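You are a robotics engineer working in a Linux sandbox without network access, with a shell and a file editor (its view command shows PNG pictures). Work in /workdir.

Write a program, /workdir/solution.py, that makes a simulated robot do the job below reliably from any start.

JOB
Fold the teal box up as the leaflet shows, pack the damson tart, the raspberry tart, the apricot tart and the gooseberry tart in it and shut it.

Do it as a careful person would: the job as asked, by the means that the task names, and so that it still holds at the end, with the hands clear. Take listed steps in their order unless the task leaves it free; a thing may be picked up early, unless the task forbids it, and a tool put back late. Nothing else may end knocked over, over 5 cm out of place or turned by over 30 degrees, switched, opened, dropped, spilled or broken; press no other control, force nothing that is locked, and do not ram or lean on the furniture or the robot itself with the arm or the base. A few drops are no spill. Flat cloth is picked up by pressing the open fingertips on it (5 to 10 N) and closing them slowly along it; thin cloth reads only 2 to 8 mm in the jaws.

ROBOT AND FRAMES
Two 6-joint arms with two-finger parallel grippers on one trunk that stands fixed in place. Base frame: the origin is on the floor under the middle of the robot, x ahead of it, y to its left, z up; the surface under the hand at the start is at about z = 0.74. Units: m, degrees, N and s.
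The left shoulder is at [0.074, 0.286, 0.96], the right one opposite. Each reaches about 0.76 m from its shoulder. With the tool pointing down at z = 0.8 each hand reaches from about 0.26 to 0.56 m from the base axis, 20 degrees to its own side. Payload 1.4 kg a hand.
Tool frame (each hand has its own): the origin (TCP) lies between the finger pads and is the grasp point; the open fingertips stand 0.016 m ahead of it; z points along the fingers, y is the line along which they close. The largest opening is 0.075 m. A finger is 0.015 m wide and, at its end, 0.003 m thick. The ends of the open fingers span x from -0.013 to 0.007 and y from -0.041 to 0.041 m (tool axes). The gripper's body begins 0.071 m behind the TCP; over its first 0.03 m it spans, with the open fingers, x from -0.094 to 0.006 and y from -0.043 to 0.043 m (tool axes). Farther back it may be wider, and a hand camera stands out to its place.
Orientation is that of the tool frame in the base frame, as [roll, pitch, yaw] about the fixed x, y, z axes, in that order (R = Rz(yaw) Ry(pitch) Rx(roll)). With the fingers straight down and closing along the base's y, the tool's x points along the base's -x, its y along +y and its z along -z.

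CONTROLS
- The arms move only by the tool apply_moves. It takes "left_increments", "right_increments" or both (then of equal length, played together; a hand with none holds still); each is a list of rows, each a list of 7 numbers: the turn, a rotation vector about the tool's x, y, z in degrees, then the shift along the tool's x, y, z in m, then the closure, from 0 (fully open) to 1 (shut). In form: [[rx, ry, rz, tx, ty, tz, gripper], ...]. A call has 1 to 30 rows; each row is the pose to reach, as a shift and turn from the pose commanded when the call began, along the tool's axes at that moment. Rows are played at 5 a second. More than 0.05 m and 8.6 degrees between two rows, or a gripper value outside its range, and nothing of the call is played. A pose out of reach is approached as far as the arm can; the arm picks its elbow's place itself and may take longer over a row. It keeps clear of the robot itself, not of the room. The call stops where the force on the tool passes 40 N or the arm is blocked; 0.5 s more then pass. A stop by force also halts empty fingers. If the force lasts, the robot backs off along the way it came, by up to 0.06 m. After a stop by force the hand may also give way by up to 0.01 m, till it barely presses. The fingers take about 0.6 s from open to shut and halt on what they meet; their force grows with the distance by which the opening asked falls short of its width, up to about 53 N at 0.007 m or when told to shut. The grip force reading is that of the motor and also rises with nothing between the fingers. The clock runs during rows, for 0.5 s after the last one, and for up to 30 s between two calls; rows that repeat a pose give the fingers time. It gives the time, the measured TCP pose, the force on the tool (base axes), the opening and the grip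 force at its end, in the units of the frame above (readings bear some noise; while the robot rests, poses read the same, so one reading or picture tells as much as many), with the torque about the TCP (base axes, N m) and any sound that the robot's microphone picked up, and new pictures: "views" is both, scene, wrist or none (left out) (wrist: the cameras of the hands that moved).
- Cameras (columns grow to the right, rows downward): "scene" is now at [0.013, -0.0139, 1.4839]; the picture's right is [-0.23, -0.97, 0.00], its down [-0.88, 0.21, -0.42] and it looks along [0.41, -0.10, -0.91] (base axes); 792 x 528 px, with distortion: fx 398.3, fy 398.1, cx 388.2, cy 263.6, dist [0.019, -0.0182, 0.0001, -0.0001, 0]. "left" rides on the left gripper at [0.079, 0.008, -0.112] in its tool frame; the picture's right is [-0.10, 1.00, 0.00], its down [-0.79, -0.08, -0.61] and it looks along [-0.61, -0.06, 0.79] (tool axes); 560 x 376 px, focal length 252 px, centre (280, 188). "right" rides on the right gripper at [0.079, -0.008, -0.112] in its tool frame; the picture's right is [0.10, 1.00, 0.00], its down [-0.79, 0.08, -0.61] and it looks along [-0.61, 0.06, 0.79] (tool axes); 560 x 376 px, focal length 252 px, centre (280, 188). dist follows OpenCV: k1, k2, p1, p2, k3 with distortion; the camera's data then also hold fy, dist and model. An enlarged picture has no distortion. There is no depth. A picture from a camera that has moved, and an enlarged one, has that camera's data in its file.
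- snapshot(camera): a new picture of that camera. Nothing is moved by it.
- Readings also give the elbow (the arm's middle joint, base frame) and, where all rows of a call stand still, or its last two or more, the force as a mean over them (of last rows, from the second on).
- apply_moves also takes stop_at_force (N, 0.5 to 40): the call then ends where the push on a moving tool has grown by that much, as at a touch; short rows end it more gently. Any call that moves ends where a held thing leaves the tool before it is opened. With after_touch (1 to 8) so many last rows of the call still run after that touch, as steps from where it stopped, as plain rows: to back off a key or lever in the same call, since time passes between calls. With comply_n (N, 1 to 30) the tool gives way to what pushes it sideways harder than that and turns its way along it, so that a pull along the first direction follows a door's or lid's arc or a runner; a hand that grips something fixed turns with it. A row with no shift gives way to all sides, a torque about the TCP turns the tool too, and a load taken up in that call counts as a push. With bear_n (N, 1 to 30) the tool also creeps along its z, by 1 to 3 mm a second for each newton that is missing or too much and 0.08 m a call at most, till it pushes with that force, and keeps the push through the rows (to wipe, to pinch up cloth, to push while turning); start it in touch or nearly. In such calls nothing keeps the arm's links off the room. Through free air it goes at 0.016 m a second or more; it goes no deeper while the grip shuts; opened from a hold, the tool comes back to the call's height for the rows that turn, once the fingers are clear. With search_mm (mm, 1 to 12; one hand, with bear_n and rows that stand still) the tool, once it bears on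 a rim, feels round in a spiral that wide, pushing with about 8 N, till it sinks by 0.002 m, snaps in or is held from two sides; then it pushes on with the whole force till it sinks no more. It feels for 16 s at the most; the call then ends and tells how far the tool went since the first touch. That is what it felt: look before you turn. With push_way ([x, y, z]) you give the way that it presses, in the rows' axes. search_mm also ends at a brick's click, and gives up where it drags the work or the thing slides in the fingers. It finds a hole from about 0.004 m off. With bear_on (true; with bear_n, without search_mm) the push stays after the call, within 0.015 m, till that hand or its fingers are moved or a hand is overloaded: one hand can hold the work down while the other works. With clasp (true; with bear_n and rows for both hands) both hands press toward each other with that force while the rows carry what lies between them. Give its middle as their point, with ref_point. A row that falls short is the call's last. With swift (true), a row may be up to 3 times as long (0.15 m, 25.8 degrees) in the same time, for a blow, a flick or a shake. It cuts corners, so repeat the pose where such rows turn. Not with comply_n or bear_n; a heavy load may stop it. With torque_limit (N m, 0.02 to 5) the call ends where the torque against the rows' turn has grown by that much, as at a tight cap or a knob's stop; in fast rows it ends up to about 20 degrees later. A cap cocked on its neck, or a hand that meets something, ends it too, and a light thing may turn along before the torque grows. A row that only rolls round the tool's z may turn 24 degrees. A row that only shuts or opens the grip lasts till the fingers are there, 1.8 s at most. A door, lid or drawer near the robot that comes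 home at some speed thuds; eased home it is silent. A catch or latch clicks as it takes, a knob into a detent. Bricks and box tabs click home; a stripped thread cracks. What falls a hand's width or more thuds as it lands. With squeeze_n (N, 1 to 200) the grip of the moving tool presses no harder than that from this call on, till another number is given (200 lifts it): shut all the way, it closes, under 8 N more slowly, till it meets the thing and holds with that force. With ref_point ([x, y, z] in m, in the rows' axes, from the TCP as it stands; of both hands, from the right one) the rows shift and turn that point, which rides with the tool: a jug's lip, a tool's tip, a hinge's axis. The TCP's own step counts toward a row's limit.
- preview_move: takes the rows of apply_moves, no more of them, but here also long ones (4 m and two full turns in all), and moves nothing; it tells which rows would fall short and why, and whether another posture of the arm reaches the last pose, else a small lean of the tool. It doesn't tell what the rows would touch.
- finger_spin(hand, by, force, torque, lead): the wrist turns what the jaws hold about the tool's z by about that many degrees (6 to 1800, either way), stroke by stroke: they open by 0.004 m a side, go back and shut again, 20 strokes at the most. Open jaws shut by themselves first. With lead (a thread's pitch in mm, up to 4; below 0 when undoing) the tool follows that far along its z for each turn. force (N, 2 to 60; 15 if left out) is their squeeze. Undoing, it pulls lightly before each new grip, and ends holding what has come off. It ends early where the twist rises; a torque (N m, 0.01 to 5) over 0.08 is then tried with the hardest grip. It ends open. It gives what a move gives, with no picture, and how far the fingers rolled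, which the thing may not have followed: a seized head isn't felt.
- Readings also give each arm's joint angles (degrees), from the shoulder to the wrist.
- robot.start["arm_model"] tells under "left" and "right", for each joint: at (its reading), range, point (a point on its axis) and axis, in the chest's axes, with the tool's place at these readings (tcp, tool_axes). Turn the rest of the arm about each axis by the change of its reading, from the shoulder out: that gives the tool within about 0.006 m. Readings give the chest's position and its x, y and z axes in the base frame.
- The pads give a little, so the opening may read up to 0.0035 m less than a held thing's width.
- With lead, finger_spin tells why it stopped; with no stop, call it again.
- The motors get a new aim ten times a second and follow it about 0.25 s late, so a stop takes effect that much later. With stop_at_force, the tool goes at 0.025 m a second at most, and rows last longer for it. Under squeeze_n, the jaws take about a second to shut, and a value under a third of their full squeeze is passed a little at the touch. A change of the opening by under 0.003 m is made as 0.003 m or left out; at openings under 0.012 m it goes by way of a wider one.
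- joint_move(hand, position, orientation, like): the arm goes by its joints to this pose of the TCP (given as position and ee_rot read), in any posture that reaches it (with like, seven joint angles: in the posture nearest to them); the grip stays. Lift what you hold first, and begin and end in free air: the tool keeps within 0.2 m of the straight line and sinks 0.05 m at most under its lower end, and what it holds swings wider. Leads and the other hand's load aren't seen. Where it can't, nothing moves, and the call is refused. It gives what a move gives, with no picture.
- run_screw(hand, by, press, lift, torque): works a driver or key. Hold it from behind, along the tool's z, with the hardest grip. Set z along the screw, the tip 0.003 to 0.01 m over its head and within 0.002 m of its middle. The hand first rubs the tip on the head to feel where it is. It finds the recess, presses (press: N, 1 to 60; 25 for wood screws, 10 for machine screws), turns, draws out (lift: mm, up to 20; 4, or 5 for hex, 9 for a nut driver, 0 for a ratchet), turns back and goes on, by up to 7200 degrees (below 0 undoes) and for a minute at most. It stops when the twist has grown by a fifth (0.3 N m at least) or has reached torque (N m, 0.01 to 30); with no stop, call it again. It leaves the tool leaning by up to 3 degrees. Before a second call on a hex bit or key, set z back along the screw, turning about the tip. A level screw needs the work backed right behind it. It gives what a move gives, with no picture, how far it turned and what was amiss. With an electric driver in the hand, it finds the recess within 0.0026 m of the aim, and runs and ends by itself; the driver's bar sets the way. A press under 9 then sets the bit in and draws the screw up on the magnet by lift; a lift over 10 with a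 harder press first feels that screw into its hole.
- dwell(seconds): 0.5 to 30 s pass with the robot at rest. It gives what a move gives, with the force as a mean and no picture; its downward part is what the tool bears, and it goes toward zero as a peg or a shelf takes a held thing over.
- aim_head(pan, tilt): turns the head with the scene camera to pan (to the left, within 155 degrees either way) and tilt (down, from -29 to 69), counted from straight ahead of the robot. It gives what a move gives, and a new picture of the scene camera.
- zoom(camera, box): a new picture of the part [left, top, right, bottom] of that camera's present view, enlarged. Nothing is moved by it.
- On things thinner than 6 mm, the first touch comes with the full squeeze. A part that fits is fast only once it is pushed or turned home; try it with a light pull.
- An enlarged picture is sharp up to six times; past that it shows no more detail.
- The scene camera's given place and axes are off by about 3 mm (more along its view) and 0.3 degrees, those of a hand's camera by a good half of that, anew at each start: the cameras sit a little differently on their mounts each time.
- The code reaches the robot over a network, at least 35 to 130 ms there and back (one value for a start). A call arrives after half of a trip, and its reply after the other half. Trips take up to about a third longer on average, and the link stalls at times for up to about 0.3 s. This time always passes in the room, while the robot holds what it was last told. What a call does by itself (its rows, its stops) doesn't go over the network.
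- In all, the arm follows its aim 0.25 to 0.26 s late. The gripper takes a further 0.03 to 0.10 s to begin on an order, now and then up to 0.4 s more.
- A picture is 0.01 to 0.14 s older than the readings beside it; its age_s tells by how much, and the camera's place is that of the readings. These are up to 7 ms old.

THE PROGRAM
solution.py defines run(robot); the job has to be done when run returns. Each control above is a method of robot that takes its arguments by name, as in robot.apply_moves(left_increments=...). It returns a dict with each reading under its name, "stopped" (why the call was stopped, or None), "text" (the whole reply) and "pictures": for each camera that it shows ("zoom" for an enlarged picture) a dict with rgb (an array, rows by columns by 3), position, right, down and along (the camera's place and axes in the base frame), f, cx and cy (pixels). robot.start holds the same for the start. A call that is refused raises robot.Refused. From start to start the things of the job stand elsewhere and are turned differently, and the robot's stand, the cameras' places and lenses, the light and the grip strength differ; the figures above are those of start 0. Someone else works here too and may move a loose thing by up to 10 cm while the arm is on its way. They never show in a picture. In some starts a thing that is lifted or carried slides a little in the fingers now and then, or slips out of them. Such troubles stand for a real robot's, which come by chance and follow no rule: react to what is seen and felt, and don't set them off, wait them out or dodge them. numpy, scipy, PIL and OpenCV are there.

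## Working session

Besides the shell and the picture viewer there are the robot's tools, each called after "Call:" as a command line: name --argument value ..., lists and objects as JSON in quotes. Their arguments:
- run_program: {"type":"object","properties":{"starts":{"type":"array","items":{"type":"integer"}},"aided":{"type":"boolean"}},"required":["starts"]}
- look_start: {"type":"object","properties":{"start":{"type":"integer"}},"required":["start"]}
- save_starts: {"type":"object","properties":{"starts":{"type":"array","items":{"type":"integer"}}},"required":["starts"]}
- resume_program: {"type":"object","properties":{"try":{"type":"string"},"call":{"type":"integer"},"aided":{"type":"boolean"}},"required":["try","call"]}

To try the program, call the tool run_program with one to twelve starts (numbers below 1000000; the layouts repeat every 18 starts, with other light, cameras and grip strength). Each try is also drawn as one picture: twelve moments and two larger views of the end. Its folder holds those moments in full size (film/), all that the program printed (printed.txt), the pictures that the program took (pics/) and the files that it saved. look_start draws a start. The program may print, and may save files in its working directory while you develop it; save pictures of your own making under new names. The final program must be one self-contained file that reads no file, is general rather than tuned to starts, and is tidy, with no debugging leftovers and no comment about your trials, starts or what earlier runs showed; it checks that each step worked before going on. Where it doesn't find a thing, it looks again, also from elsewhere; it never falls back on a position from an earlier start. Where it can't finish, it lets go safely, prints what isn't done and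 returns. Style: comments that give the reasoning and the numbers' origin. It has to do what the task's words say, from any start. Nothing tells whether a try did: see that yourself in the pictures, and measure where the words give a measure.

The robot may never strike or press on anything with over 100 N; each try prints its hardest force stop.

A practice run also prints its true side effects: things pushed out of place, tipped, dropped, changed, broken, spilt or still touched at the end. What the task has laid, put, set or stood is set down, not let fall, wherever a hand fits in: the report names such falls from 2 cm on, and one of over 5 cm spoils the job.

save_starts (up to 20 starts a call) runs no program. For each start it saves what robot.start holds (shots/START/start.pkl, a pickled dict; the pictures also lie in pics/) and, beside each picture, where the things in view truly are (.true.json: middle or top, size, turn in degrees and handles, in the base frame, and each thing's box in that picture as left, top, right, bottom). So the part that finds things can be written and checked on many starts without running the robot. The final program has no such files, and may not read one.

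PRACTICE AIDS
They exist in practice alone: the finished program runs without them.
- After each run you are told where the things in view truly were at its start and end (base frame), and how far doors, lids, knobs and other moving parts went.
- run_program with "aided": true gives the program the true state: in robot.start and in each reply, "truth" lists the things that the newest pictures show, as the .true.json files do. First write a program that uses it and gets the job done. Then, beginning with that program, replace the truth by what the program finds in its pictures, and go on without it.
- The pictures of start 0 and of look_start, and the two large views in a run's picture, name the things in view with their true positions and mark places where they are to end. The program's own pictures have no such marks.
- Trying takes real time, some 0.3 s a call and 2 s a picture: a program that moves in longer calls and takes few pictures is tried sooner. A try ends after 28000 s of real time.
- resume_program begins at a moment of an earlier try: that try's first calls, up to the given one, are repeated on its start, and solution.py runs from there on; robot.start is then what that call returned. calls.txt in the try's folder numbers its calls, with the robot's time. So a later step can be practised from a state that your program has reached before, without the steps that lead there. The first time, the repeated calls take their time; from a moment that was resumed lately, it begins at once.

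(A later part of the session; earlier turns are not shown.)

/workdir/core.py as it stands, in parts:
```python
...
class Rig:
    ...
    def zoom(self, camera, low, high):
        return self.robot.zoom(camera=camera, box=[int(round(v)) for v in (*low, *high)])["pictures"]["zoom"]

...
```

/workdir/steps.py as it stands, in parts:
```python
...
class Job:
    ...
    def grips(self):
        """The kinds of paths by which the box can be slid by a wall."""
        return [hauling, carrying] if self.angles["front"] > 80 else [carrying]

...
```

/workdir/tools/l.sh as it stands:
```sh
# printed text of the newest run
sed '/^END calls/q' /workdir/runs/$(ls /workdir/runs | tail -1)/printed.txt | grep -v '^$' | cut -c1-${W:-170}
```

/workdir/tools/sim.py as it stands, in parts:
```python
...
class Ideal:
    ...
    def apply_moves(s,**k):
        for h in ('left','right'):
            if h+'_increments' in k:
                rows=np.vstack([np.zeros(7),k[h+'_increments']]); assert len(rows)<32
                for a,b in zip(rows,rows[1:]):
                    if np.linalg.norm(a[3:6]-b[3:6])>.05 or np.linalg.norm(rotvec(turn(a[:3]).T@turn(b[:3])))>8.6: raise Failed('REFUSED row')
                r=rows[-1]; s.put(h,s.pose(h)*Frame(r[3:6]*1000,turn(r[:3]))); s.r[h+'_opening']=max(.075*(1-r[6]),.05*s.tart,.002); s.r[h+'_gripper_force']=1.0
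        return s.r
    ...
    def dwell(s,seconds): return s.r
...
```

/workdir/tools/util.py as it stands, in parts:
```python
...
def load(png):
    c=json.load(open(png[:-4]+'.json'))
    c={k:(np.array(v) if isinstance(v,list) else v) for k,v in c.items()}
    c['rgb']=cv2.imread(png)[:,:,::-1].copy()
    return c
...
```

```bash
cd /workdir && cat > solution.py <<'E'
def run(robot):
    def show(tag, r): print(tag, 't%.1f o%.1f g%.1f' % (r['clock'], r['right_opening'] * 1000, r['right_gripper_force']), r['right_position'], r['right_force'], r['stopped'])
    def pics():
        robot.zoom(camera='right', box=[130, 40, 430, 240]); r = robot.zoom(camera='scene', box=[400, 170, 532, 258])
        print([t['centre'] for t in r['truth'] if 'rasp' in t['name']])
    show('start', robot.start); print(robot.start['right_ee_rot'], robot.start['right_joint angles']); pics()
    row = lambda w: [0, 0, 0, 0, 0, 0, 1 - w / 75]
    show('in', robot.apply_moves(right_increments=[row(65), row(61), row(57)], views='none', squeeze_n=200))
    for w in (49.4, 48.7, 48, 47.3, 46.6, 45.9):
        show(w, robot.apply_moves(right_increments=[row(w + 3.5), row(w)], views='none'))
        print([(round(r['right_opening'] * 1000, 1), r['right_gripper_force']) for r in (robot.dwell(seconds=.5) for _ in range(4))])
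        if w in (48.7, 46.6, 45.9): pics()
E
```

```text
(no output)
```

Call:
resume_program --try "120_start141" --call 583 --aided true

```text
start 141: the program ran to its end; ended at 1478 s after 39 calls; force stops 0; side effects: sr tart raspberry is still touched; picture: runs/121_start141/film.png
truly, at the start (base frame, m): teal box middle [0.328, 0.155, 0.741], turned -5.0 degrees; damson tart middle [0.567, -0.12, 0.761], turned 84.0 degrees; teal box inside top [0.328, 0.157, 0.743], turned -5.0 degrees; raspberry tart middle [0.576, -0.036, 0.761], turned 107.0 degrees; apricot tart middle [0.477, -0.11, 0.761], turned 130.0 degrees; gooseberry tart middle [0.487, -0.026, 0.761], turned 153.0 degrees; teal box left front ear middle [0.213, 0.052, 0.741], turned to -0.0 degrees (shut 90.0, open 0.0); teal box front wall middle [0.318, 0.045, 0.741], turned to -0.0 degrees (shut 90.0, open 0.0); teal box left side middle [0.222, 0.164, 0.741], turned to 0.0 degrees (shut 90.0, open 0.0); teal box wall top middle [0.316, 0.018, 0.741], turned to -0.0 degrees (shut 90.0, open 0.0); teal box inner wall middle [0.314, -0.009, 0.741], turned to 0.0 degrees (shut 90.0, open 0.0); teal box right front ear middle [0.424, 0.035, 0.741], turned to -0.0 degrees (shut 90.0, open 0.0); teal box right side middle [0.433, 0.147, 0.741], turned to 0.0 degrees (shut 90.0, open 0.0); teal box left back ear middle [0.232, 0.274, 0.741], turned to 0.0 degrees (shut 90.0, open 0.0); teal box back wall middle [0.337, 0.266, 0.741], turned to -0.0 degrees (shut 90.0, open 0.0); teal box right back ear middle [0.442, 0.256, 0.741], turned to 0.0 degrees (shut 90.0, open 0.0)
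truly, at the end (base frame, m): teal box middle [0.423, 0.143, 0.741], turned 15.0 degrees; damson tart middle [0.451, 0.189, 0.752], turned 84.0 degrees; teal box inside top [0.422, 0.145, 0.743], turned 15.0 degrees; raspberry tart middle [0.577, -0.036, 0.761], turned 107.0 degrees; apricot tart middle [0.477, -0.11, 0.761], turned 130.0 degrees; gooseberry tart middle [0.487, -0.026, 0.761], turned 153.0 degrees; cooling board middle [0.527, -0.073, 0.746], turned 84.0 degrees; teal box right front ear middle [0.495, 0.076, 0.766], turned to 89.6 degrees (shut 90.0, open 0.0); teal box front wall middle [0.445, 0.059, 0.766], turned to 89.4 degrees (shut 90.0, open 0.0); teal box wall top middle [0.444, 0.063, 0.79], turned to 86.6 degrees (shut 90.0, open 0.0); teal box inner wall middle [0.443, 0.066, 0.766], turned to 92.5 degrees (shut 90.0, open 0.0); teal box left front ear middle [0.393, 0.049, 0.766], turned to 89.6 degrees (shut 90.0, open 0.0); teal box right side middle [0.502, 0.164, 0.766], turned to 89.2 degrees (shut 90.0, open 0.0); teal box left side middle [0.344, 0.123, 0.766], turned to 89.2 degrees (shut 90.0, open 0.0); teal box right back ear middle [0.455, 0.239, 0.766], turned to 87.5 degrees (shut 90.0, open 0.0); teal box left back ear middle [0.348, 0.211, 0.766], turned to 87.0 degrees (shut 90.0, open 0.0)
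truly, parts that move: teal box left front ear turns from 90 (shut) to 0 (open) degrees: -0 at the start, -1.2 to 148.2 on the way, 89.6 at the end; teal box front wall turns from 90 (shut) to 0 (open) degrees: -0 at the start, -0 to 90.9 on the way, 89.4 at the end; teal box left side turns from 90 (shut) to 0 (open) degrees: 0 at the start, 0 to 131.7 on the way, 89.2 at the end; teal box wall top turns from 90 (shut) to 0 (open) degrees: -0 at the start, -0 to 97.8 on the way, 86.6 at the end; teal box inner wall turns from 90 (shut) to 0 (open) degrees: 0 at the start, 0 to 102.6 on the way, 92.5 at the end; teal box right front ear turns from 90 (shut) to 0 (open) degrees: -0 at the start, -0 to 145.8 on the way, 89.6 at the end; teal box right side turns from 90 (shut) to 0 (open) degrees: 0 at the start, 0 to 133.2 on the way, 89.2 at the end; teal box left back ear turns from 90 (shut) to 0 (open) degrees: 0 at the start, -0.5 to 148.9 on the way, 87 at the end
start t1443.9 o74.9 g0.0 [0.5682, -0.0397, 0.7769] [-3.0, -0.8, 2.0] None
[178.2, 35.7, -167.1] [28.3, 56.4, 0.0, 72.7, 15.8, 97.2, 12.5]
[[0.576, -0.036, 0.761]]
in t1445.2 o56.8 g0.1 [0.5678, -0.0395, 0.7758] [-0.6, -0.3, 1.1] None
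49.4 t1446.6 o49.0 g0.7 [0.568, -0.0396, 0.7755] [3.4, 1.6, 0.5] stopped in row 2 (right hand): the held thing left the tool; the commanded pose is now the measured one
[(49.2, 1.2), (49.2, 1.0), (49.2, 0.4), (49.0, 0.8)]
48.7 t1452.1 o49.0 g0.6 [0.568, -0.0396, 0.7753] [-1.5, 0.3, 0.0] None
[(49.0, 0.1), (49.0, 0.1), (49.0, 1.2), (49.0, 0.1)]
[[0.576, -0.036, 0.761]]
48 t1457.5 o47.9 g0.6 [0.5679, -0.0398, 0.7751] [2.2, 2.6, 0.6] None
[(47.9, 0.3), (47.9, 0.8), (47.9, 1.3), (47.9, 1.5)]
47.3 t1463.2 o47.1 g1.4 [0.5677, -0.0394, 0.7751] [-1.5, -0.7, -0.3] None
[(47.1, 1.0), (47.1, 0.7), (47.1, 1.6), (47.1, 1.3)]
46.6 t1468.6 o46.4 g1.6 [0.5677, -0.0398, 0.7749] [0.8, 0.2, 0.3] stopped in row 2 (right hand): the held thing left the tool; the commanded pose is now the measured one
[(46.4, 1.6), (46.4, 1.7), (46.4, 1.9), (46.4, 1.9)]
[[0.577, -0.036, 0.761]]
45.9 t1474.1 o45.0 g3.0 [0.5676, -0.0398, 0.7748] [0.0, 1.0, -0.5] stopped in row 2 (right hand): the held thing left the tool; the commanded pose is now the measured one
[(45.0, 2.5), (45.0, 2.4), (45.0, 2.2), (45.0, 2.5)]
[[0.577, -0.036, 0.761]]
```

```bash
cd /workdir && for s in 139 140 141 142 143 144 145 146 147 149 150; do echo -n "$s: "; tail -230 runs/120_start$s/calls.txt | awk '{k[NR]=substr($4,1,1); t[NR]=$2} END {for(i=2;i<NR-4;i++) if (k[i]=="a" && k[i+1] k[i+2] k[i+3] k[i+4]=="dddd") printf "%s%.1f ", (k[i-1]=="a"?"| ":""), t[i]-t[i-1]}'; echo; done; python3 - <<'E'
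import cv2,numpy as np,glob
a=[cv2.imread('runs/120_start141/pics/%d_zoom.png'%i) for i in (639,685,724)]
b=[cv2.imread(f) for f in sorted(glob.glob('runs/121_start141/pics/*zoom.png'))]
print([x.shape for x in a],len(b))
def c(im,x,y,r): h,w=im.shape[:2]; x,y,r=int(x*w),int(y*h),int(r*w); return cv2.resize(im[max(y-r,0):y+r,x-r:x+r],(330,330),interpolation=cv2.INTER_CUBIC)
cv2.imwrite('/tmp/a.png',np.hstack([c(a[0],.5,.25,.1),c(a[1],.73,.42,.16),c(a[2],.85,.38,.12),c(b[0],.5,.5,.33)]))
E
```

```text
139: | 1.6 1.5 | 1.4 | 1.1 | 1.3 
140: | 1.0 1.5 1.6 | 1.3 1.0 | 1.4 1.5 | 1.0 
141: | 1.1 | 1.1 1.7 1.7 1.9 1.7 5.7 | 1.3 1.2 1.5 | 1.3 1.5 
142: | 1.1 | 1.8 | 1.3 0.9 | 1.3 1.4 
143: | 1.1 | 1.4 1.5 | 1.3 1.5 1.5 | 1.1 1.3 
144: | 1.6 | 1.2 1.5 | 1.1 | 1.3 1.6 
145: | 1.6 1.7 | 1.8 1.6 | 1.8 1.5 | 1.3 1.0 
146: | 1.2 1.5 | 1.4 | 1.8 1.5 | 1.8 | 1.6 1.0 
147: | 1.0 1.4 | 1.0 1.0 | 1.2 | 1.2 1.5 1.5 
149: | 1.3 1.6 | 1.4 1.5 1.2 | 1.2 | 1.3 
150: | 1.5 1.0 1.5 | 1.2 1.7 | 1.4 1.5 | 1.2 
[(376, 560, 3), (524, 792, 3), (376, 560, 3)] 8
```

View /tmp/a.png

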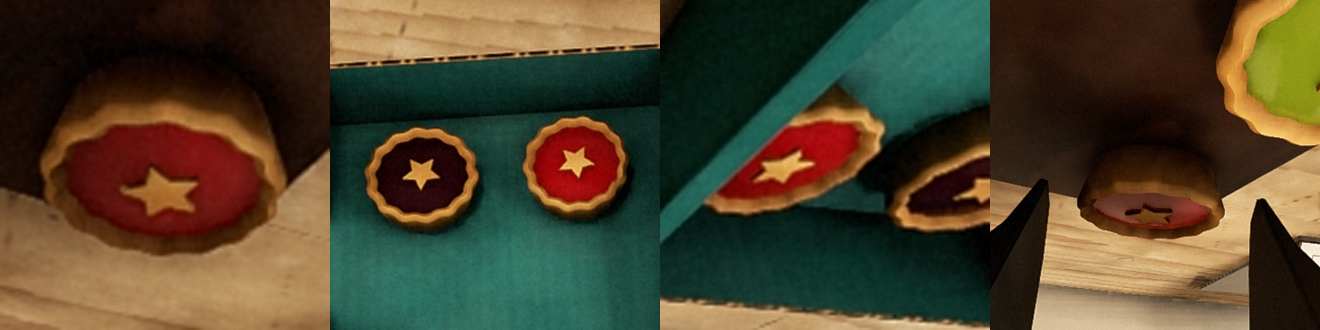

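```bash
cd /workdir && cat > solution.py <<'E'
def run(robot):
    row = lambda w: [0, 0, 0, 0, 0, 0, 1 - w / 75]
    last = [robot.start['clock']]
    def move(*ws, **k):
        r = robot.apply_moves(right_increments=[row(w) for w in ws], views='none', **k); dt = r['clock'] - last[0]; last[0] = r['clock']
        if dt > 2.6: print('LONG', r['text'])
        return '%.1fs%s%.1f' % (dt, ('!' + r['stopped'][15] + ' ') if r['stopped'] else ' ', r['right_opening'] * 1000)
    def read(n=4):
        rs = [robot.dwell(seconds=.5) for _ in range(n)]; last[0] = rs[-1]['clock']; return sum(r['right_gripper_force'] for r in rs) / n
    for cycle in range(22):
        out = move(65, 61, 57, squeeze_n=200)
        for w in (49.4, 48.7, 48, 47.3, 46.6, 45.9):
            out += ' | ' + move(w + 3.5, w) + ' g%.1f' % read(3)
        print(out); move(75, 75)
    print('END calls'); print('\n' * 3000)
E
```

```text
(no output)
```

Call:
resume_program --try "120_start141" --call 583

```text
start 141: the program ran to its end; ended at 2092 s after 572 calls; force stops 0; side effects: sr tart raspberry broken; picture: runs/122_start141/film.png
truly, at the start (base frame, m): teal box middle [0.328, 0.155, 0.741], turned -5.0 degrees; damson tart middle [0.567, -0.12, 0.761], turned 84.0 degrees; teal box inside top [0.328, 0.157, 0.743], turned -5.0 degrees; raspberry tart middle [0.576, -0.036, 0.761], turned 107.0 degrees; apricot tart middle [0.477, -0.11, 0.761], turned 130.0 degrees; gooseberry tart middle [0.487, -0.026, 0.761], turned 153.0 degrees; teal box left front ear middle [0.213, 0.052, 0.741], turned to -0.0 degrees (shut 90.0, open 0.0); teal box front wall middle [0.318, 0.045, 0.741], turned to -0.0 degrees (shut 90.0, open 0.0); teal box left side middle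 [0.222, 0.164, 0.741], turned to 0.0 degrees (shut 90.0, open 0.0); teal box wall top middle [0.316, 0.018, 0.741], turned to -0.0 degrees (shut 90.0, open 0.0); teal box inner wall middle [0.314, -0.009, 0.741], turned to 0.0 degrees (shut 90.0, open 0.0); teal box right front ear middle [0.424, 0.035, 0.741], turned to -0.0 degrees (shut 90.0, open 0.0); teal box right side middle [0.433, 0.147, 0.741], turned to 0.0 degrees (shut 90.0, open 0.0); teal box left back ear middle [0.232, 0.274, 0.741], turned to 0.0 degrees (shut 90.0, open 0.0); teal box back wall middle [0.337, 0.266, 0.741], turned to -0.0 degrees (shut 90.0, open 0.0); teal box right back ear middle [0.442, 0.256, 0.741], turned to 0.0 degrees (shut 90.0, open 0.0)
truly, at the end (base frame, m): teal box middle [0.423, 0.143, 0.741], turned 15.0 degrees; damson tart middle [0.451, 0.189, 0.752], turned 84.0 degrees; teal box inside top [0.422, 0.145, 0.743], turned 15.0 degrees; raspberry tart middle [0.585, -0.032, 0.761], turned 117.0 degrees; apricot tart middle [0.477, -0.11, 0.761], turned 130.0 degrees; gooseberry tart middle [0.487, -0.026, 0.761], turned 153.0 degrees; cooling board middle [0.527, -0.073, 0.746], turned 84.0 degrees; teal box front wall middle [0.445, 0.059, 0.766], turned to 89.4 degrees (shut 90.0, open 0.0); teal box wall top middle [0.444, 0.063, 0.79], turned to 86.6 degrees (shut 90.0, open 0.0); teal box inner wall middle [0.443, 0.066, 0.766], turned to 92.5 degrees (shut 90.0, open 0.0); teal box right side middle [0.502, 0.164, 0.766], turned to 89.2 degrees (shut 90.0, open 0.0); teal box left side middle [0.344, 0.123, 0.766], turned to 89.2 degrees (shut 90.0, open 0.0); teal box right back ear middle [0.455, 0.239, 0.766], turned to 87.5 degrees (shut 90.0,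 open 0.0); teal box left back ear middle [0.348, 0.211, 0.766], turned to 87.0 degrees (shut 90.0, open 0.0); teal box back wall middle [0.396, 0.248, 0.753], turned to 27.8 degrees (shut 90.0, open 0.0); teal box lid flap middle [0.354, 0.407, 0.856], turned to 71.3 degrees (shut 90.0, open 0.0)
truly, parts that move: teal box left front ear turns from 90 (shut) to 0 (open) degrees: -0 at the start, -0 to -0 on the way, -0 at the end; teal box front wall turns from 90 (shut) to 0 (open) degrees: -0 at the start, -0 to 89.4 on the way, 89.4 at the end; teal box left side turns from 90 (shut) to 0 (open) degrees: 0 at the start, 0 to 89.2 on the way, 89.2 at the end; teal box wall top turns from 90 (shut) to 0 (open) degrees: -0 at the start, -0 to 86.6 on the way, 86.6 at the end; teal box inner wall turns from 90 (shut) to 0 (open) degrees: 0 at the start, 0 to 92.5 on the way, 92.5 at the end; teal box right front ear turns from 90 (shut) to 0 (open) degrees: -0 at the start, -0 to -0 on the way, -0 at the end; teal box right side turns from 90 (shut) to 0 (open) degrees: 0 at the start, 0 to 89.2 on the way, 89.2 at the end; teal box left back ear turns from 90 (shut) to 0 (open) degrees: 0 at the start, 0 to 87 on the way, 87 at the end
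```

```bash
cd /workdir && sh tools/l.sh | cut -c1-700
```

```text
1.2s 56.8 | 1.4s!2 49.0 g0.7 | 1.4s 49.0 g0.5 | 1.1s 47.9 g0.9 | 1.4s 46.9 g0.9 | 1.4s 46.4 g1.2 | 1.5s 46.0 g0.7
1.4s 56.8 | 1.1s 50.0 g0.1 | 1.0s 48.5 g0.1 | 1.5s 47.7 g0.5 | 1.4s 47.3 g0.2 | 1.5s 46.4 g0.6 | 1.5s 47.1 g0.8
1.1s 56.6 | 1.0s 50.0 g0.1 | 1.1s 48.8 g0.1 | 1.4s 47.9 g0.5 | 1.4s 46.9 g0.3 | 1.8s 47.3 g0.6 | 1.4s 45.8 g0.7
1.4s 56.6 | 0.9s 49.6 g0.0 | 1.1s 48.5 g0.1 | 1.0s 48.5 g0.1 | 1.0s 47.3 g0.4 | 1.4s 46.5 g0.2 | 1.6s!2 45.8 g1.0
1.3s 56.6 | 1.0s 49.6 g0.1 | 1.9s 48.6 g0.0 | 0.9s 48.3 g0.0 | 1.5s 47.3 g0.4 | 1.0s 46.4 g0.7 | 1.5s 47.1 g0.2
1.3s 57.0 | 1.2s 49.0 g0.1 | 1.5s 49.0 g0.0 | 1.4s 47.7 g0.0 | 1.4s 47.7 g0.1 | 1.4s 46.7 g0.3 | 1.8s 45.2 g0.5
1.4s 57.0 | 1.1s 49.0 g0.1 | 1.0s 49.0 g0.0 | 1.4s 48.1 g0.0 | 0.9s 46.9 g0.5 | 1.0s 46.9 g0.5 | 1.5s 45.8 g0.5
LONG clock: 1672.5
left_position: [0.1608, 0.6069, 1.0398]
left_ee_rot: [-178.8, 14.0, -104.4]
left_force: [-0.3, 0.0, 0.6]
left_mean force: [0.13, 0.03, 0.27]
left_wrist_torque: [0.04, 0.02, -0.01]
left_opening: 0.0424
left_gripper_force: 0.1
left_joint angles: [-72.4, 9.4, 0.0, 79.9, 76.6, 89.6, 3.0]
left_elbow: [0.0788, 0.36, 1.22]
right_position: [0.5701, -0.0372, 0.7783]
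right_ee_rot: [178.1, 36.2, -167.1]
right_force: [1.4, 0.5, -0.6]
right_mean force: [0.37, 0.13, 0.05]
right_wrist_torque: [-0.01, -0.02, 0.0]
right_opening: 0.0467
right_gripper_force: 0.4
right_joint angles: [28.4, 56.6, 0.0, 72.3, 15.6, 97.2, 12.5]
right_elbow: [0.2709, -0.186, 1.1049]
right joints allow a turn about the tool's z of: [100.0, -130.0]
chest position: [0.0, -0.0001, 0.96]
chest axes: [[1.0, 0.0, 0.0], [0.0, 1.0, 0.0], [0.0, 0.0, 1.0]]
head pan, tilt: [10.1, 59.9]
1.4s 56.8 | 0.9s 49.8 g0.0 | 0.9s 48.8 g0.0 | 1.5s 47.9 g0.0 | 1.5s 47.9 g0.1 | 5.8s 46.7 g0.2 | 1.5s 45.8 g0.6
1.2s 57.2 | 1.1s 49.2 g0.1 | 1.4s 48.3 g0.0 | 1.4s 48.3 g0.1 | 0.9s 47.1 g0.0 | 1.5s 46.4 g0.2 | 1.0s 43.9 g0.2
1.1s 57.4 | 1.2s 49.2 g0.1 | 1.5s 48.3 g0.1 | 1.4s 48.3 g0.1 | 1.5s 47.3 g0.1 | 0.9s 46.4 g0.3 | 1.7s 46.9 g2.5
1.4s 57.0 | 1.3s 49.0 g0.0 | 1.4s 49.0 g0.0 | 1.4s 48.1 g0.1 | 1.4s 46.9 g0.6 | 0.9s 46.7 g0.6 | 1.0s 45.8 g0.4
1.3s 56.6 | 1.0s 50.0 g0.0 | 1.0s 48.5 g0.1 | 1.4s 48.5 g0.1 | 1.1s 47.3 g0.0 | 1.4s 46.4 g0.3 | 1.0s 45.4 g0.3
1.3s 56.4 | 1.0s 49.8 g0.1 | 1.1s 48.8 g0.1 | 1.4s 47.7 g0.0 | 1.4s 47.3 g0.1 | 1.4s 46.4 g0.4 | 1.7s 46.7 g0.4
1.3s 56.8 | 1.0s 49.6 g0.0 | 1.0s 48.5 g0.1 | 1.5s 47.5 g0.1 | 1.5s 47.5 g0.1 | 1.5s 46.5 g0.4 | 1.5s 46.7 g6.8
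1.4s 57.0 | 1.3s 49.0 g0.1 | 1.4s 49.0 g0.1 | 0.9s 47.7 g0.1 | 1.5s 47.7 g0.1 | 1.4s 46.7 g0.2 | 1.5s 45.8 g0.5
1.1s 57.2 | 1.2s 49.0 g0.1 | 1.4s 49.0 g0.1 | 1.1s 48.1 g0.0 | 0.9s 47.9 g0.1 | 1.0s 46.5 g0.3 | 1.0s 43.9 g0.5
1.1s 57.6 | 1.2s 49.6 g0.1 | 1.5s 48.5 g0.1 | 1.4s 48.1 g0.1 | 1.4s 47.1 g0.3 | 1.4s 46.2 g0.5 | 1.5s 45.8 g0.4
1.4s 56.8 | 0.9s 49.0 g0.1 | 1.6s 49.0 g0.0 | 1.1s 48.1 g0.1 | 0.9s 47.1 g0.1 | 1.5s 46.2 g0.7 | 1.5s 46.2 g0.3
1.3s 57.0 | 1.2s 49.0 g0.1 | 0.9s 48.6 g0.1 | 1.4s 47.7 g0.1 | 0.9s 47.7 g0.1 | 1.6s 46.7 g0.2 | 1.5s 45.8 g0.7
LONG clock: 2024.5
left_position: [0.1608, 0.6069, 1.0398]
left_ee_rot: [-178.8, 14.0, -104.4]
left_force: [-0.3, -0.3, 0.0]
left_mean force: [0.15, 0.0, 0.17]
left_wrist_torque: [0.03, 0.01, -0.01]
left_opening: 0.0424
left_gripper_force: 0.1
left_joint angles: [-72.4, 9.4, 0.0, 79.9, 76.6, 89.6, 3.0]
left_elbow: [0.0788, 0.36, 1.22]
right_position: [0.5707, -0.0366, 0.7792]
right_ee_rot: [178.0, 36.2, -167.1]
right_force: [-0.3, 0.1, 0.1]
right_mean force: [-0.88, -0.55, 0.34]
right_wrist_torque: [0.01, 0.02, -0.02]
right_opening: 0.0467
right_gripper_force: 0.2
right_joint angles: [28.4, 56.7, 0.0, 71.8, 15.9, 97.1, 12.6]
right_elbow: [0.272, -0.1861, 1.105]
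right joints allow a turn about the tool's z of: [100.0, -130.0]
chest position: [0.0, -0.0001, 0.96]
chest axes: [[1.0, 0.0, 0.0], [0.0, 1.0, 0.0], [0.0, 0.0, 1.0]]
head pan, tilt: [10.1, 59.9]
1.3s 56.6 | 1.0s 49.8 g0.1 | 1.2s 48.6 g0.1 | 1.4s 47.7 g0.1 | 1.9s 47.7 g0.0 | 5.8s 46.7 g0.4 | 1.4s 46.0 g0.7
1.4s 56.8 | 0.9s 50.0 g0.1 | 1.6s 48.5 g0.1 | 1.4s 48.5 g0.0 | 1.2s 47.3 g0.1 | 1.5s 46.4 g0.3 | 1.5s 45.4 g0.5
1.1s 57.2 | 1.0s 49.0 g0.0 | 1.5s 49.0 g0.0 | 1.1s 48.1 g0.0 | 1.4s 47.9 g0.1 | 1.1s 46.4 g0.4 | 1.4s 46.2 g0.1
END calls
```

```bash
cd /workdir; cat > solution.py <<'E'
import numpy as np, pickle
from scipy.spatial.transform import Rotation
def run(robot):
    row = lambda w, d=(0, 0, 0): [0, 0, 0, *map(float, d), 1 - w / 75]
    last = [robot.start['clock']]; R = Rotation.from_euler('xyz', robot.start['right_ee_rot'], degrees=True).as_matrix(); L = []
    def move(*ws, **k):
        r = robot.apply_moves(right_increments=[row(w) for w in ws], views='none', **k); dt = r['clock'] - last[0]; last[0] = r['clock']
        return dt, int(r['stopped'][15]) if r['stopped'] else 0, r['right_opening'] * 1000
    def read(n):
        rs = [robot.dwell(seconds=.5) for _ in range(n)]; last[0] = rs[-1]['clock']; return np.mean([r['right_gripper_force'] for r in rs]), min(r['right_opening'] for r in rs) * 1000
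    def centre():
        move(70); r = robot.zoom(camera='scene', box=[400, 170, 532, 258]); c = [t['centre'] for t in r['truth'] if 'rasp' in t['name']][0]
        d = np.array(c) - (0.576, -0.036, 0.761) + (0.570, -0.0392, 0.7765) - robot.dwell(seconds=.5)['right_position']
        robot.apply_moves(right_increments=[row(70, d @ R)] * 2, views='none'); move(57)
    move(65, squeeze_n=200)
    for cycle in range(20):
        centre()
        for w in (49, 48.2, 47.4, 46.6):
            for kind in 'ABC':
                if kind == 'C': move(w + 4.5)
                a = move(w + 4, w) if kind == 'A' else move(w)
                L.append((kind, w, *a, *read(2))); move(58)
    pickle.dump(L, open('grips.pkl', 'wb'))
E
cat > /tmp/g.py <<'E'
import pickle,glob,numpy as np
L=pickle.load(open(sorted(glob.glob('/workdir/runs/*/grips.pkl'))[-1],'rb'))
for k,w in sorted({l[:2] for l in L}):
    a=np.array([l[2:] for l in L if l[:2]==(k,w)]); f=lambda i:'%.1f/%.1f/%.1f'%tuple(np.percentile(a[:,i],(0,50,100)))
    print(k,w,len(a),'t',f(0),'stops',(a[:,1]>0).sum(),'o',f(2),'g',f(3),'omin',f(4))
E
```

```text
(no output)
```

Call:
resume_program --try "120_start141" --call 583 --aided true

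```text
start 141: the program ran to its end; ended at 2620 s after 1141 calls; force stops 0; side effects: sr tart raspberry broken; picture: runs/123_start141/film.png
truly, at the start (base frame, m): teal box middle [0.328, 0.155, 0.741], turned -5.0 degrees; damson tart middle [0.567, -0.12, 0.761], turned 84.0 degrees; teal box inside top [0.328, 0.157, 0.743], turned -5.0 degrees; raspberry tart middle [0.576, -0.036, 0.761], turned 107.0 degrees; apricot tart middle [0.477, -0.11, 0.761], turned 130.0 degrees; gooseberry tart middle [0.487, -0.026, 0.761], turned 153.0 degrees; teal box left front ear middle [0.213, 0.052, 0.741], turned to -0.0 degrees (shut 90.0, open 0.0); teal box front wall middle [0.318, 0.045, 0.741], turned to -0.0 degrees (shut 90.0, open 0.0); teal box left side middle [0.222, 0.164, 0.741], turned to 0.0 degrees (shut 90.0, open 0.0); teal box wall top middle [0.316, 0.018, 0.741], turned to -0.0 degrees (shut 90.0, open 0.0); teal box inner wall middle [0.314, -0.009, 0.741], turned to 0.0 degrees (shut 90.0, open 0.0); teal box right front ear middle [0.424, 0.035, 0.741], turned to -0.0 degrees (shut 90.0, open 0.0); teal box right side middle [0.433, 0.147, 0.741], turned to 0.0 degrees (shut 90.0, open 0.0); teal box left back ear middle [0.232, 0.274, 0.741], turned to 0.0 degrees (shut 90.0, open 0.0); teal box back wall middle [0.337, 0.266, 0.741], turned to -0.0 degrees (shut 90.0, open 0.0); teal box right back ear middle [0.442, 0.256, 0.741], turned to 0.0 degrees (shut 90.0, open 0.0)
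truly, at the end (base frame, m): teal box middle [0.423, 0.143, 0.741], turned 15.0 degrees; damson tart middle [0.451, 0.189, 0.752], turned 84.0 degrees; teal box inside top [0.422, 0.145, 0.743], turned 15.0 degrees; raspberry tart middle [0.583, -0.039, 0.761], turned 117.0 degrees; apricot tart middle [0.477, -0.11, 0.761], turned 130.0 degrees; gooseberry tart middle [0.487, -0.026, 0.761], turned 153.0 degrees; cooling board middle [0.527, -0.073, 0.746], turned 84.0 degrees; teal box front wall middle [0.445, 0.059, 0.766], turned to 89.4 degrees (shut 90.0, open 0.0); teal box wall top middle [0.444, 0.063, 0.79], turned to 86.6 degrees (shut 90.0, open 0.0); teal box inner wall middle [0.443, 0.066, 0.766], turned to 92.5 degrees (shut 90.0, open 0.0); teal box right side middle [0.502, 0.164, 0.766], turned to 89.2 degrees (shut 90.0, open 0.0); teal box left side middle [0.344, 0.123, 0.766], turned to 89.2 degrees (shut 90.0, open 0.0); teal box right back ear middle [0.455, 0.239, 0.766], turned to 87.5 degrees (shut 90.0, open 0.0); teal box left back ear middle [0.348, 0.211, 0.766], turned to 87.0 degrees (shut 90.0, open 0.0); teal box lid flap middle [0.354, 0.407, 0.856], turned to 71.3 degrees (shut 90.0, open 0.0); teal box back wall middle [0.396, 0.248, 0.753], turned to 27.8 degrees (shut 90.0, open 0.0)
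truly, parts that move: teal box left front ear turns from 90 (shut) to 0 (open) degrees: -0 at the start, -0 to -0 on the way, -0 at the end; teal box front wall turns from 90 (shut) to 0 (open) degrees: -0 at the start, -0 to 89.4 on the way, 89.4 at the end; teal box left side turns from 90 (shut) to 0 (open) degrees: 0 at the start, 0 to 89.2 on the way, 89.2 at the end; teal box wall top turns from 90 (shut) to 0 (open) degrees: -0 at the start, -0 to 86.6 on the way, 86.6 at the end; teal box inner wall turns from 90 (shut) to 0 (open) degrees: 0 at the start, 0 to 92.5 on the way, 92.5 at the end; teal box right front ear turns from 90 (shut) to 0 (open) degrees: -0 at the start, -0 to -0 on the way, -0 at the end; teal box right side turns from 90 (shut) to 0 (open) degrees: 0 at the start, 0 to 89.2 on the way, 89.2 at the end; teal box left back ear turns from 90 (shut) to 0 (open) degrees: 0 at the start, 0 to 87 on the way, 87 at the end
```

```bash
python3 /tmp/g.py
```

```text
A 46.6 20 t 1.0/1.2/1.7 stops 9 o 44.6/46.4/47.9 g 0.3/0.8/1.8 omin 44.8/46.4/46.9
A 47.4 20 t 0.9/1.2/6.0 stops 0 o 45.8/47.3/47.9 g 0.2/0.5/3.6 omin 39.0/47.1/47.9
A 48.2 20 t 0.9/1.1/1.5 stops 1 o 47.9/48.5/48.6 g 0.0/0.3/1.2 omin 47.9/48.5/48.6
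A 49 20 t 0.9/1.0/1.8 stops 1 o 48.5/48.8/49.6 g 0.0/0.1/0.8 omin 48.5/48.8/49.6
B 46.6 20 t 0.7/1.1/1.7 stops 9 o 44.8/46.5/47.9 g 0.1/0.7/2.6 omin 45.6/46.5/46.7
B 47.4 20 t 0.8/1.0/5.5 stops 1 o 45.4/47.3/48.5 g 0.1/0.6/9.0 omin 41.4/47.1/47.7
B 48.2 20 t 0.7/1.0/5.6 stops 0 o 47.9/48.5/48.6 g 0.0/0.2/1.0 omin 47.9/48.5/48.6
B 49 20 t 0.7/0.9/1.7 stops 1 o 48.5/48.8/49.6 g 0.0/0.1/0.6 omin 48.5/48.8/49.6
C 46.6 20 t 0.7/1.0/1.7 stops 8 o 45.0/46.5/47.7 g 0.1/0.7/1.4 omin 45.0/46.5/46.7
C 47.4 20 t 0.7/1.0/1.6 stops 0 o 46.0/47.3/47.9 g 0.1/0.4/2.6 omin 46.0/47.2/47.7
C 48.2 20 t 0.7/0.9/5.6 stops 1 o 47.3/48.5/48.6 g 0.0/0.1/1.5 omin 47.3/48.5/48.6
C 49 20 t 0.7/0.9/1.4 stops 1 o 48.1/48.8/49.6 g 0.0/0.1/1.4 omin 48.1/48.8/49.6
```

```bash
cd /workdir && python3 - <<'E'
import pickle,glob
L=pickle.load(open('runs/123_start141/grips.pkl','rb'))
for i,l in enumerate(L):
    if l[2]>1.62 or l[5]>1.7: print(i,l[0],' '.join('%.1f'%v for v in l[1:]),end=' ; ')
E
echo; for n in 098 100 102 103 104 105 106 107; do d=$(ls -d runs/${n}_* | head -1); echo "=== $d"; sed -n '/^def main/,/^STATE/p' $d/solution.py | grep -i "squeeze\|for \|def \|move" | head -7 | cut -c1-190; grep -v '^$' $d/printed.txt | sed -n '2,5p' | cut -c1-220; done
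```

```text
0 A 49.0 1.8 2.0 49.0 0.8 49.0 ; 1 B 49.0 1.7 1.0 49.0 0.6 49.0 ; 6 A 47.4 1.2 0.0 45.8 2.5 45.8 ; 7 B 47.4 0.9 1.0 46.4 2.0 46.4 ; 8 C 47.4 0.9 0.0 46.0 2.6 46.0 ; 9 A 46.6 1.5 0.0 46.9 1.8 46.9 ; 10 B 46.6 0.9 1.0 45.6 2.6 45.6 ; 16 B 48.2 5.5 0.0 48.5 0.6 48.5 ; 17 C 48.2 5.6 0.0 48.5 0.3 48.5 ; 18 A 47.4 1.9 0.0 47.9 0.3 47.9 ; 19 B 47.4 1.7 0.0 48.5 0.3 47.1 ; 28 B 48.2 5.6 0.0 48.5 0.5 48.5 ; 94 B 46.6 1.7 0.0 47.9 1.1 46.2 ; 100 B 48.2 5.6 0.0 48.5 0.1 48.5 ; 101 C 48.2 5.5 0.0 48.6 0.5 48.6 ; 102 A 47.4 1.8 0.0 47.9 0.2 47.9 ; 103 B 47.4 1.6 0.0 48.5 9.0 41.4 ; 138 A 47.4 1.9 0.0 47.9 0.7 46.9 ; 150 A 47.4 2.1 0.0 47.9 0.8 44.3 ; 163 B 47.4 5.5 0.0 47.7 0.6 47.7 ; 174 A 47.4 1.7 0.0 47.9 3.6 39.0 ; 177 A 46.6 1.7 0.0 47.9 0.6 46.0 ; 179 C 46.6 1.7 0.0 47.7 0.1 46.7 ; 211 B 47.4 5.5 0.0 47.7 0.7 47.7 ; 214 B 46.6 1.7 0.0 47.7 1.1 45.8 ; 215 C 46.6 1.7 0.0 47.7 1.0 45.8 ; 234 A 47.4 6.0 0.0 47.7 0.4 47.7 ; 235 B 47.4 5.5 0.0 47.7 1.1 47.7 ; 238 B 46.6 1.7 0.0 47.7 0.1 46.7 ; 239 C 46.6 1.7 0.0 46.5 0.2 46.4 ; 
=== runs/098_start116
200 [52.3, 49.2, 46.1, 43] [52.   0.  49.1  0.7 45.8  1.2 42.4  3.2] [0.2 0.  0.2 0.2 0.5 0.6 0.5 0.6] max F [0.  0.9 1.8 3.8]
=== runs/100_start116
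3 [45] [(38, 2), (42, 14), (43, 12), (44, 30), (45, 22)] stops 67.0 F [0.1 0.6 1.4 3.  7.8]
BROKEN 7 48 [[44.9, 0.5], [45.1, 0.9], [44.4, 1.6], [46.9, 0.1], [44.4, 0.7], [45.9, 0.5], [45.1, 0.3], [46.2, 0.5], [47.1, 0.1]]
7 [46] [(44, 14), (45, 12), (46, 15), (47, 8)] stops 5.0 F [0.  0.1 0.7 1.3 9. ]
=== runs/102_start116
LOST 11 [[48.1, 0.1, 48.1, 0.8, 0.0], [48.1, 0.8, 46.9, 9.3, 0.0], [45.1, 0.8, 6.1, 0.9, 1.0]] [-4. 13.  0.]
[(45, 3), (46, 1), (47, 2), (48, 6)] [ 0.1  0.8  1.2  2.3 14.9]
[(6, 1), (45, 3), (46, 1), (47, 3), (48, 4)] [0.6 0.8 1.4 2.2 9.3]
  w 49.1 shift [ 6.3 12.1 13.6]
=== runs/103_start116
1 0 49.1/1 45.6/8 44.4/3 44.4/3 44.4/2 44.4/3 44.4/3 44.4/3 44.4/2 44.4/3
1 0 49.5/1 44.5/3 44.5/2 44.5/2 44.4/2 44.4/3 44.4/3 44.5/2 44.4/3 44.4/3
1 42 49.6/1 44.5/3 44.5/2 44.5/3 44.5/3 44.5/2 44.5/2 44.5/3 44.5/3 44.5/3
1 42 48.6/0 48.6/0 48.6/1 48.6/1 48.6/1 48.6/1 48.6/0 48.6/1 48.6/1 48.6/1
=== runs/104_start116
[(32, 1), (40, 1), (41, 1), (42, 1), (43, 6), (44, 7), (45, 2), (46, 5), (47, 2)] [ 1.   1.2  2.7  5.  25.6]
[(37, 1), (40, 1), (41, 1), (42, 1), (43, 6), (44, 7), (45, 2), (46, 5), (47, 2)] [0.  1.2 2.8 3.8 6.7]
  w 48.4 47.9 shift [ 5.1 41.3 93.7]
=== runs/105_start116
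changed [[47.3, 1.4, 45.7, 1.4, 0.0, 47.3], [43.0, 2.7, 41.5, 4.4, 0.0, 48.1], [39.6, 5.8, 34.7, 5.9, 0.0, 39.6]] 3 topped 9
[(40, 1), (42, 1), (43, 8), (44, 2), (45, 4), (46, 2), (47, 3)] [1.2 1.6 2.6 4.1 5.8]
[(35, 1), (42, 2), (43, 7), (44, 2), (45, 4), (46, 3), (47, 2)] [0.9 1.5 2.7 4.4 5.9]
  w 48.2 48.0 shift [5.  6.8 7.3]
=== runs/106_start116
  w 48.3 47.9 48.2 48.0 48.1 48.3 48.0 47.9
200 [56, 50.7, 47.2] [56.1  0.1  0.  50.7  0.1  0.  46.5  1.2  0.9] [0.3 0.1 0.  0.4 0.1 0.  0.9 0.6 0.3]
  w 48.4 48.3 48.4 48.3 48.2
DENTED 200 29
=== runs/107_start116
[(44.0, 1), (45.0, 1), (46.0, 6), (47.0, 28), (48.0, 12)] [[44.2, 45.5, 46.2, 47.9, 48.1], [0.9, 1.0, 1.3, 1.8, 4.8], [44.2, 45.5, 46.2, 47.9, 48.1], [0.0, 0.7, 1.2, 1.7, 2.1]]
  w 48.8 48.5 48.3 46.7 shift [ 3.2  8.  11.4] in hand z [-2. -1. -0.  1.  0. -1. -1.  2.  1.  1.]
```

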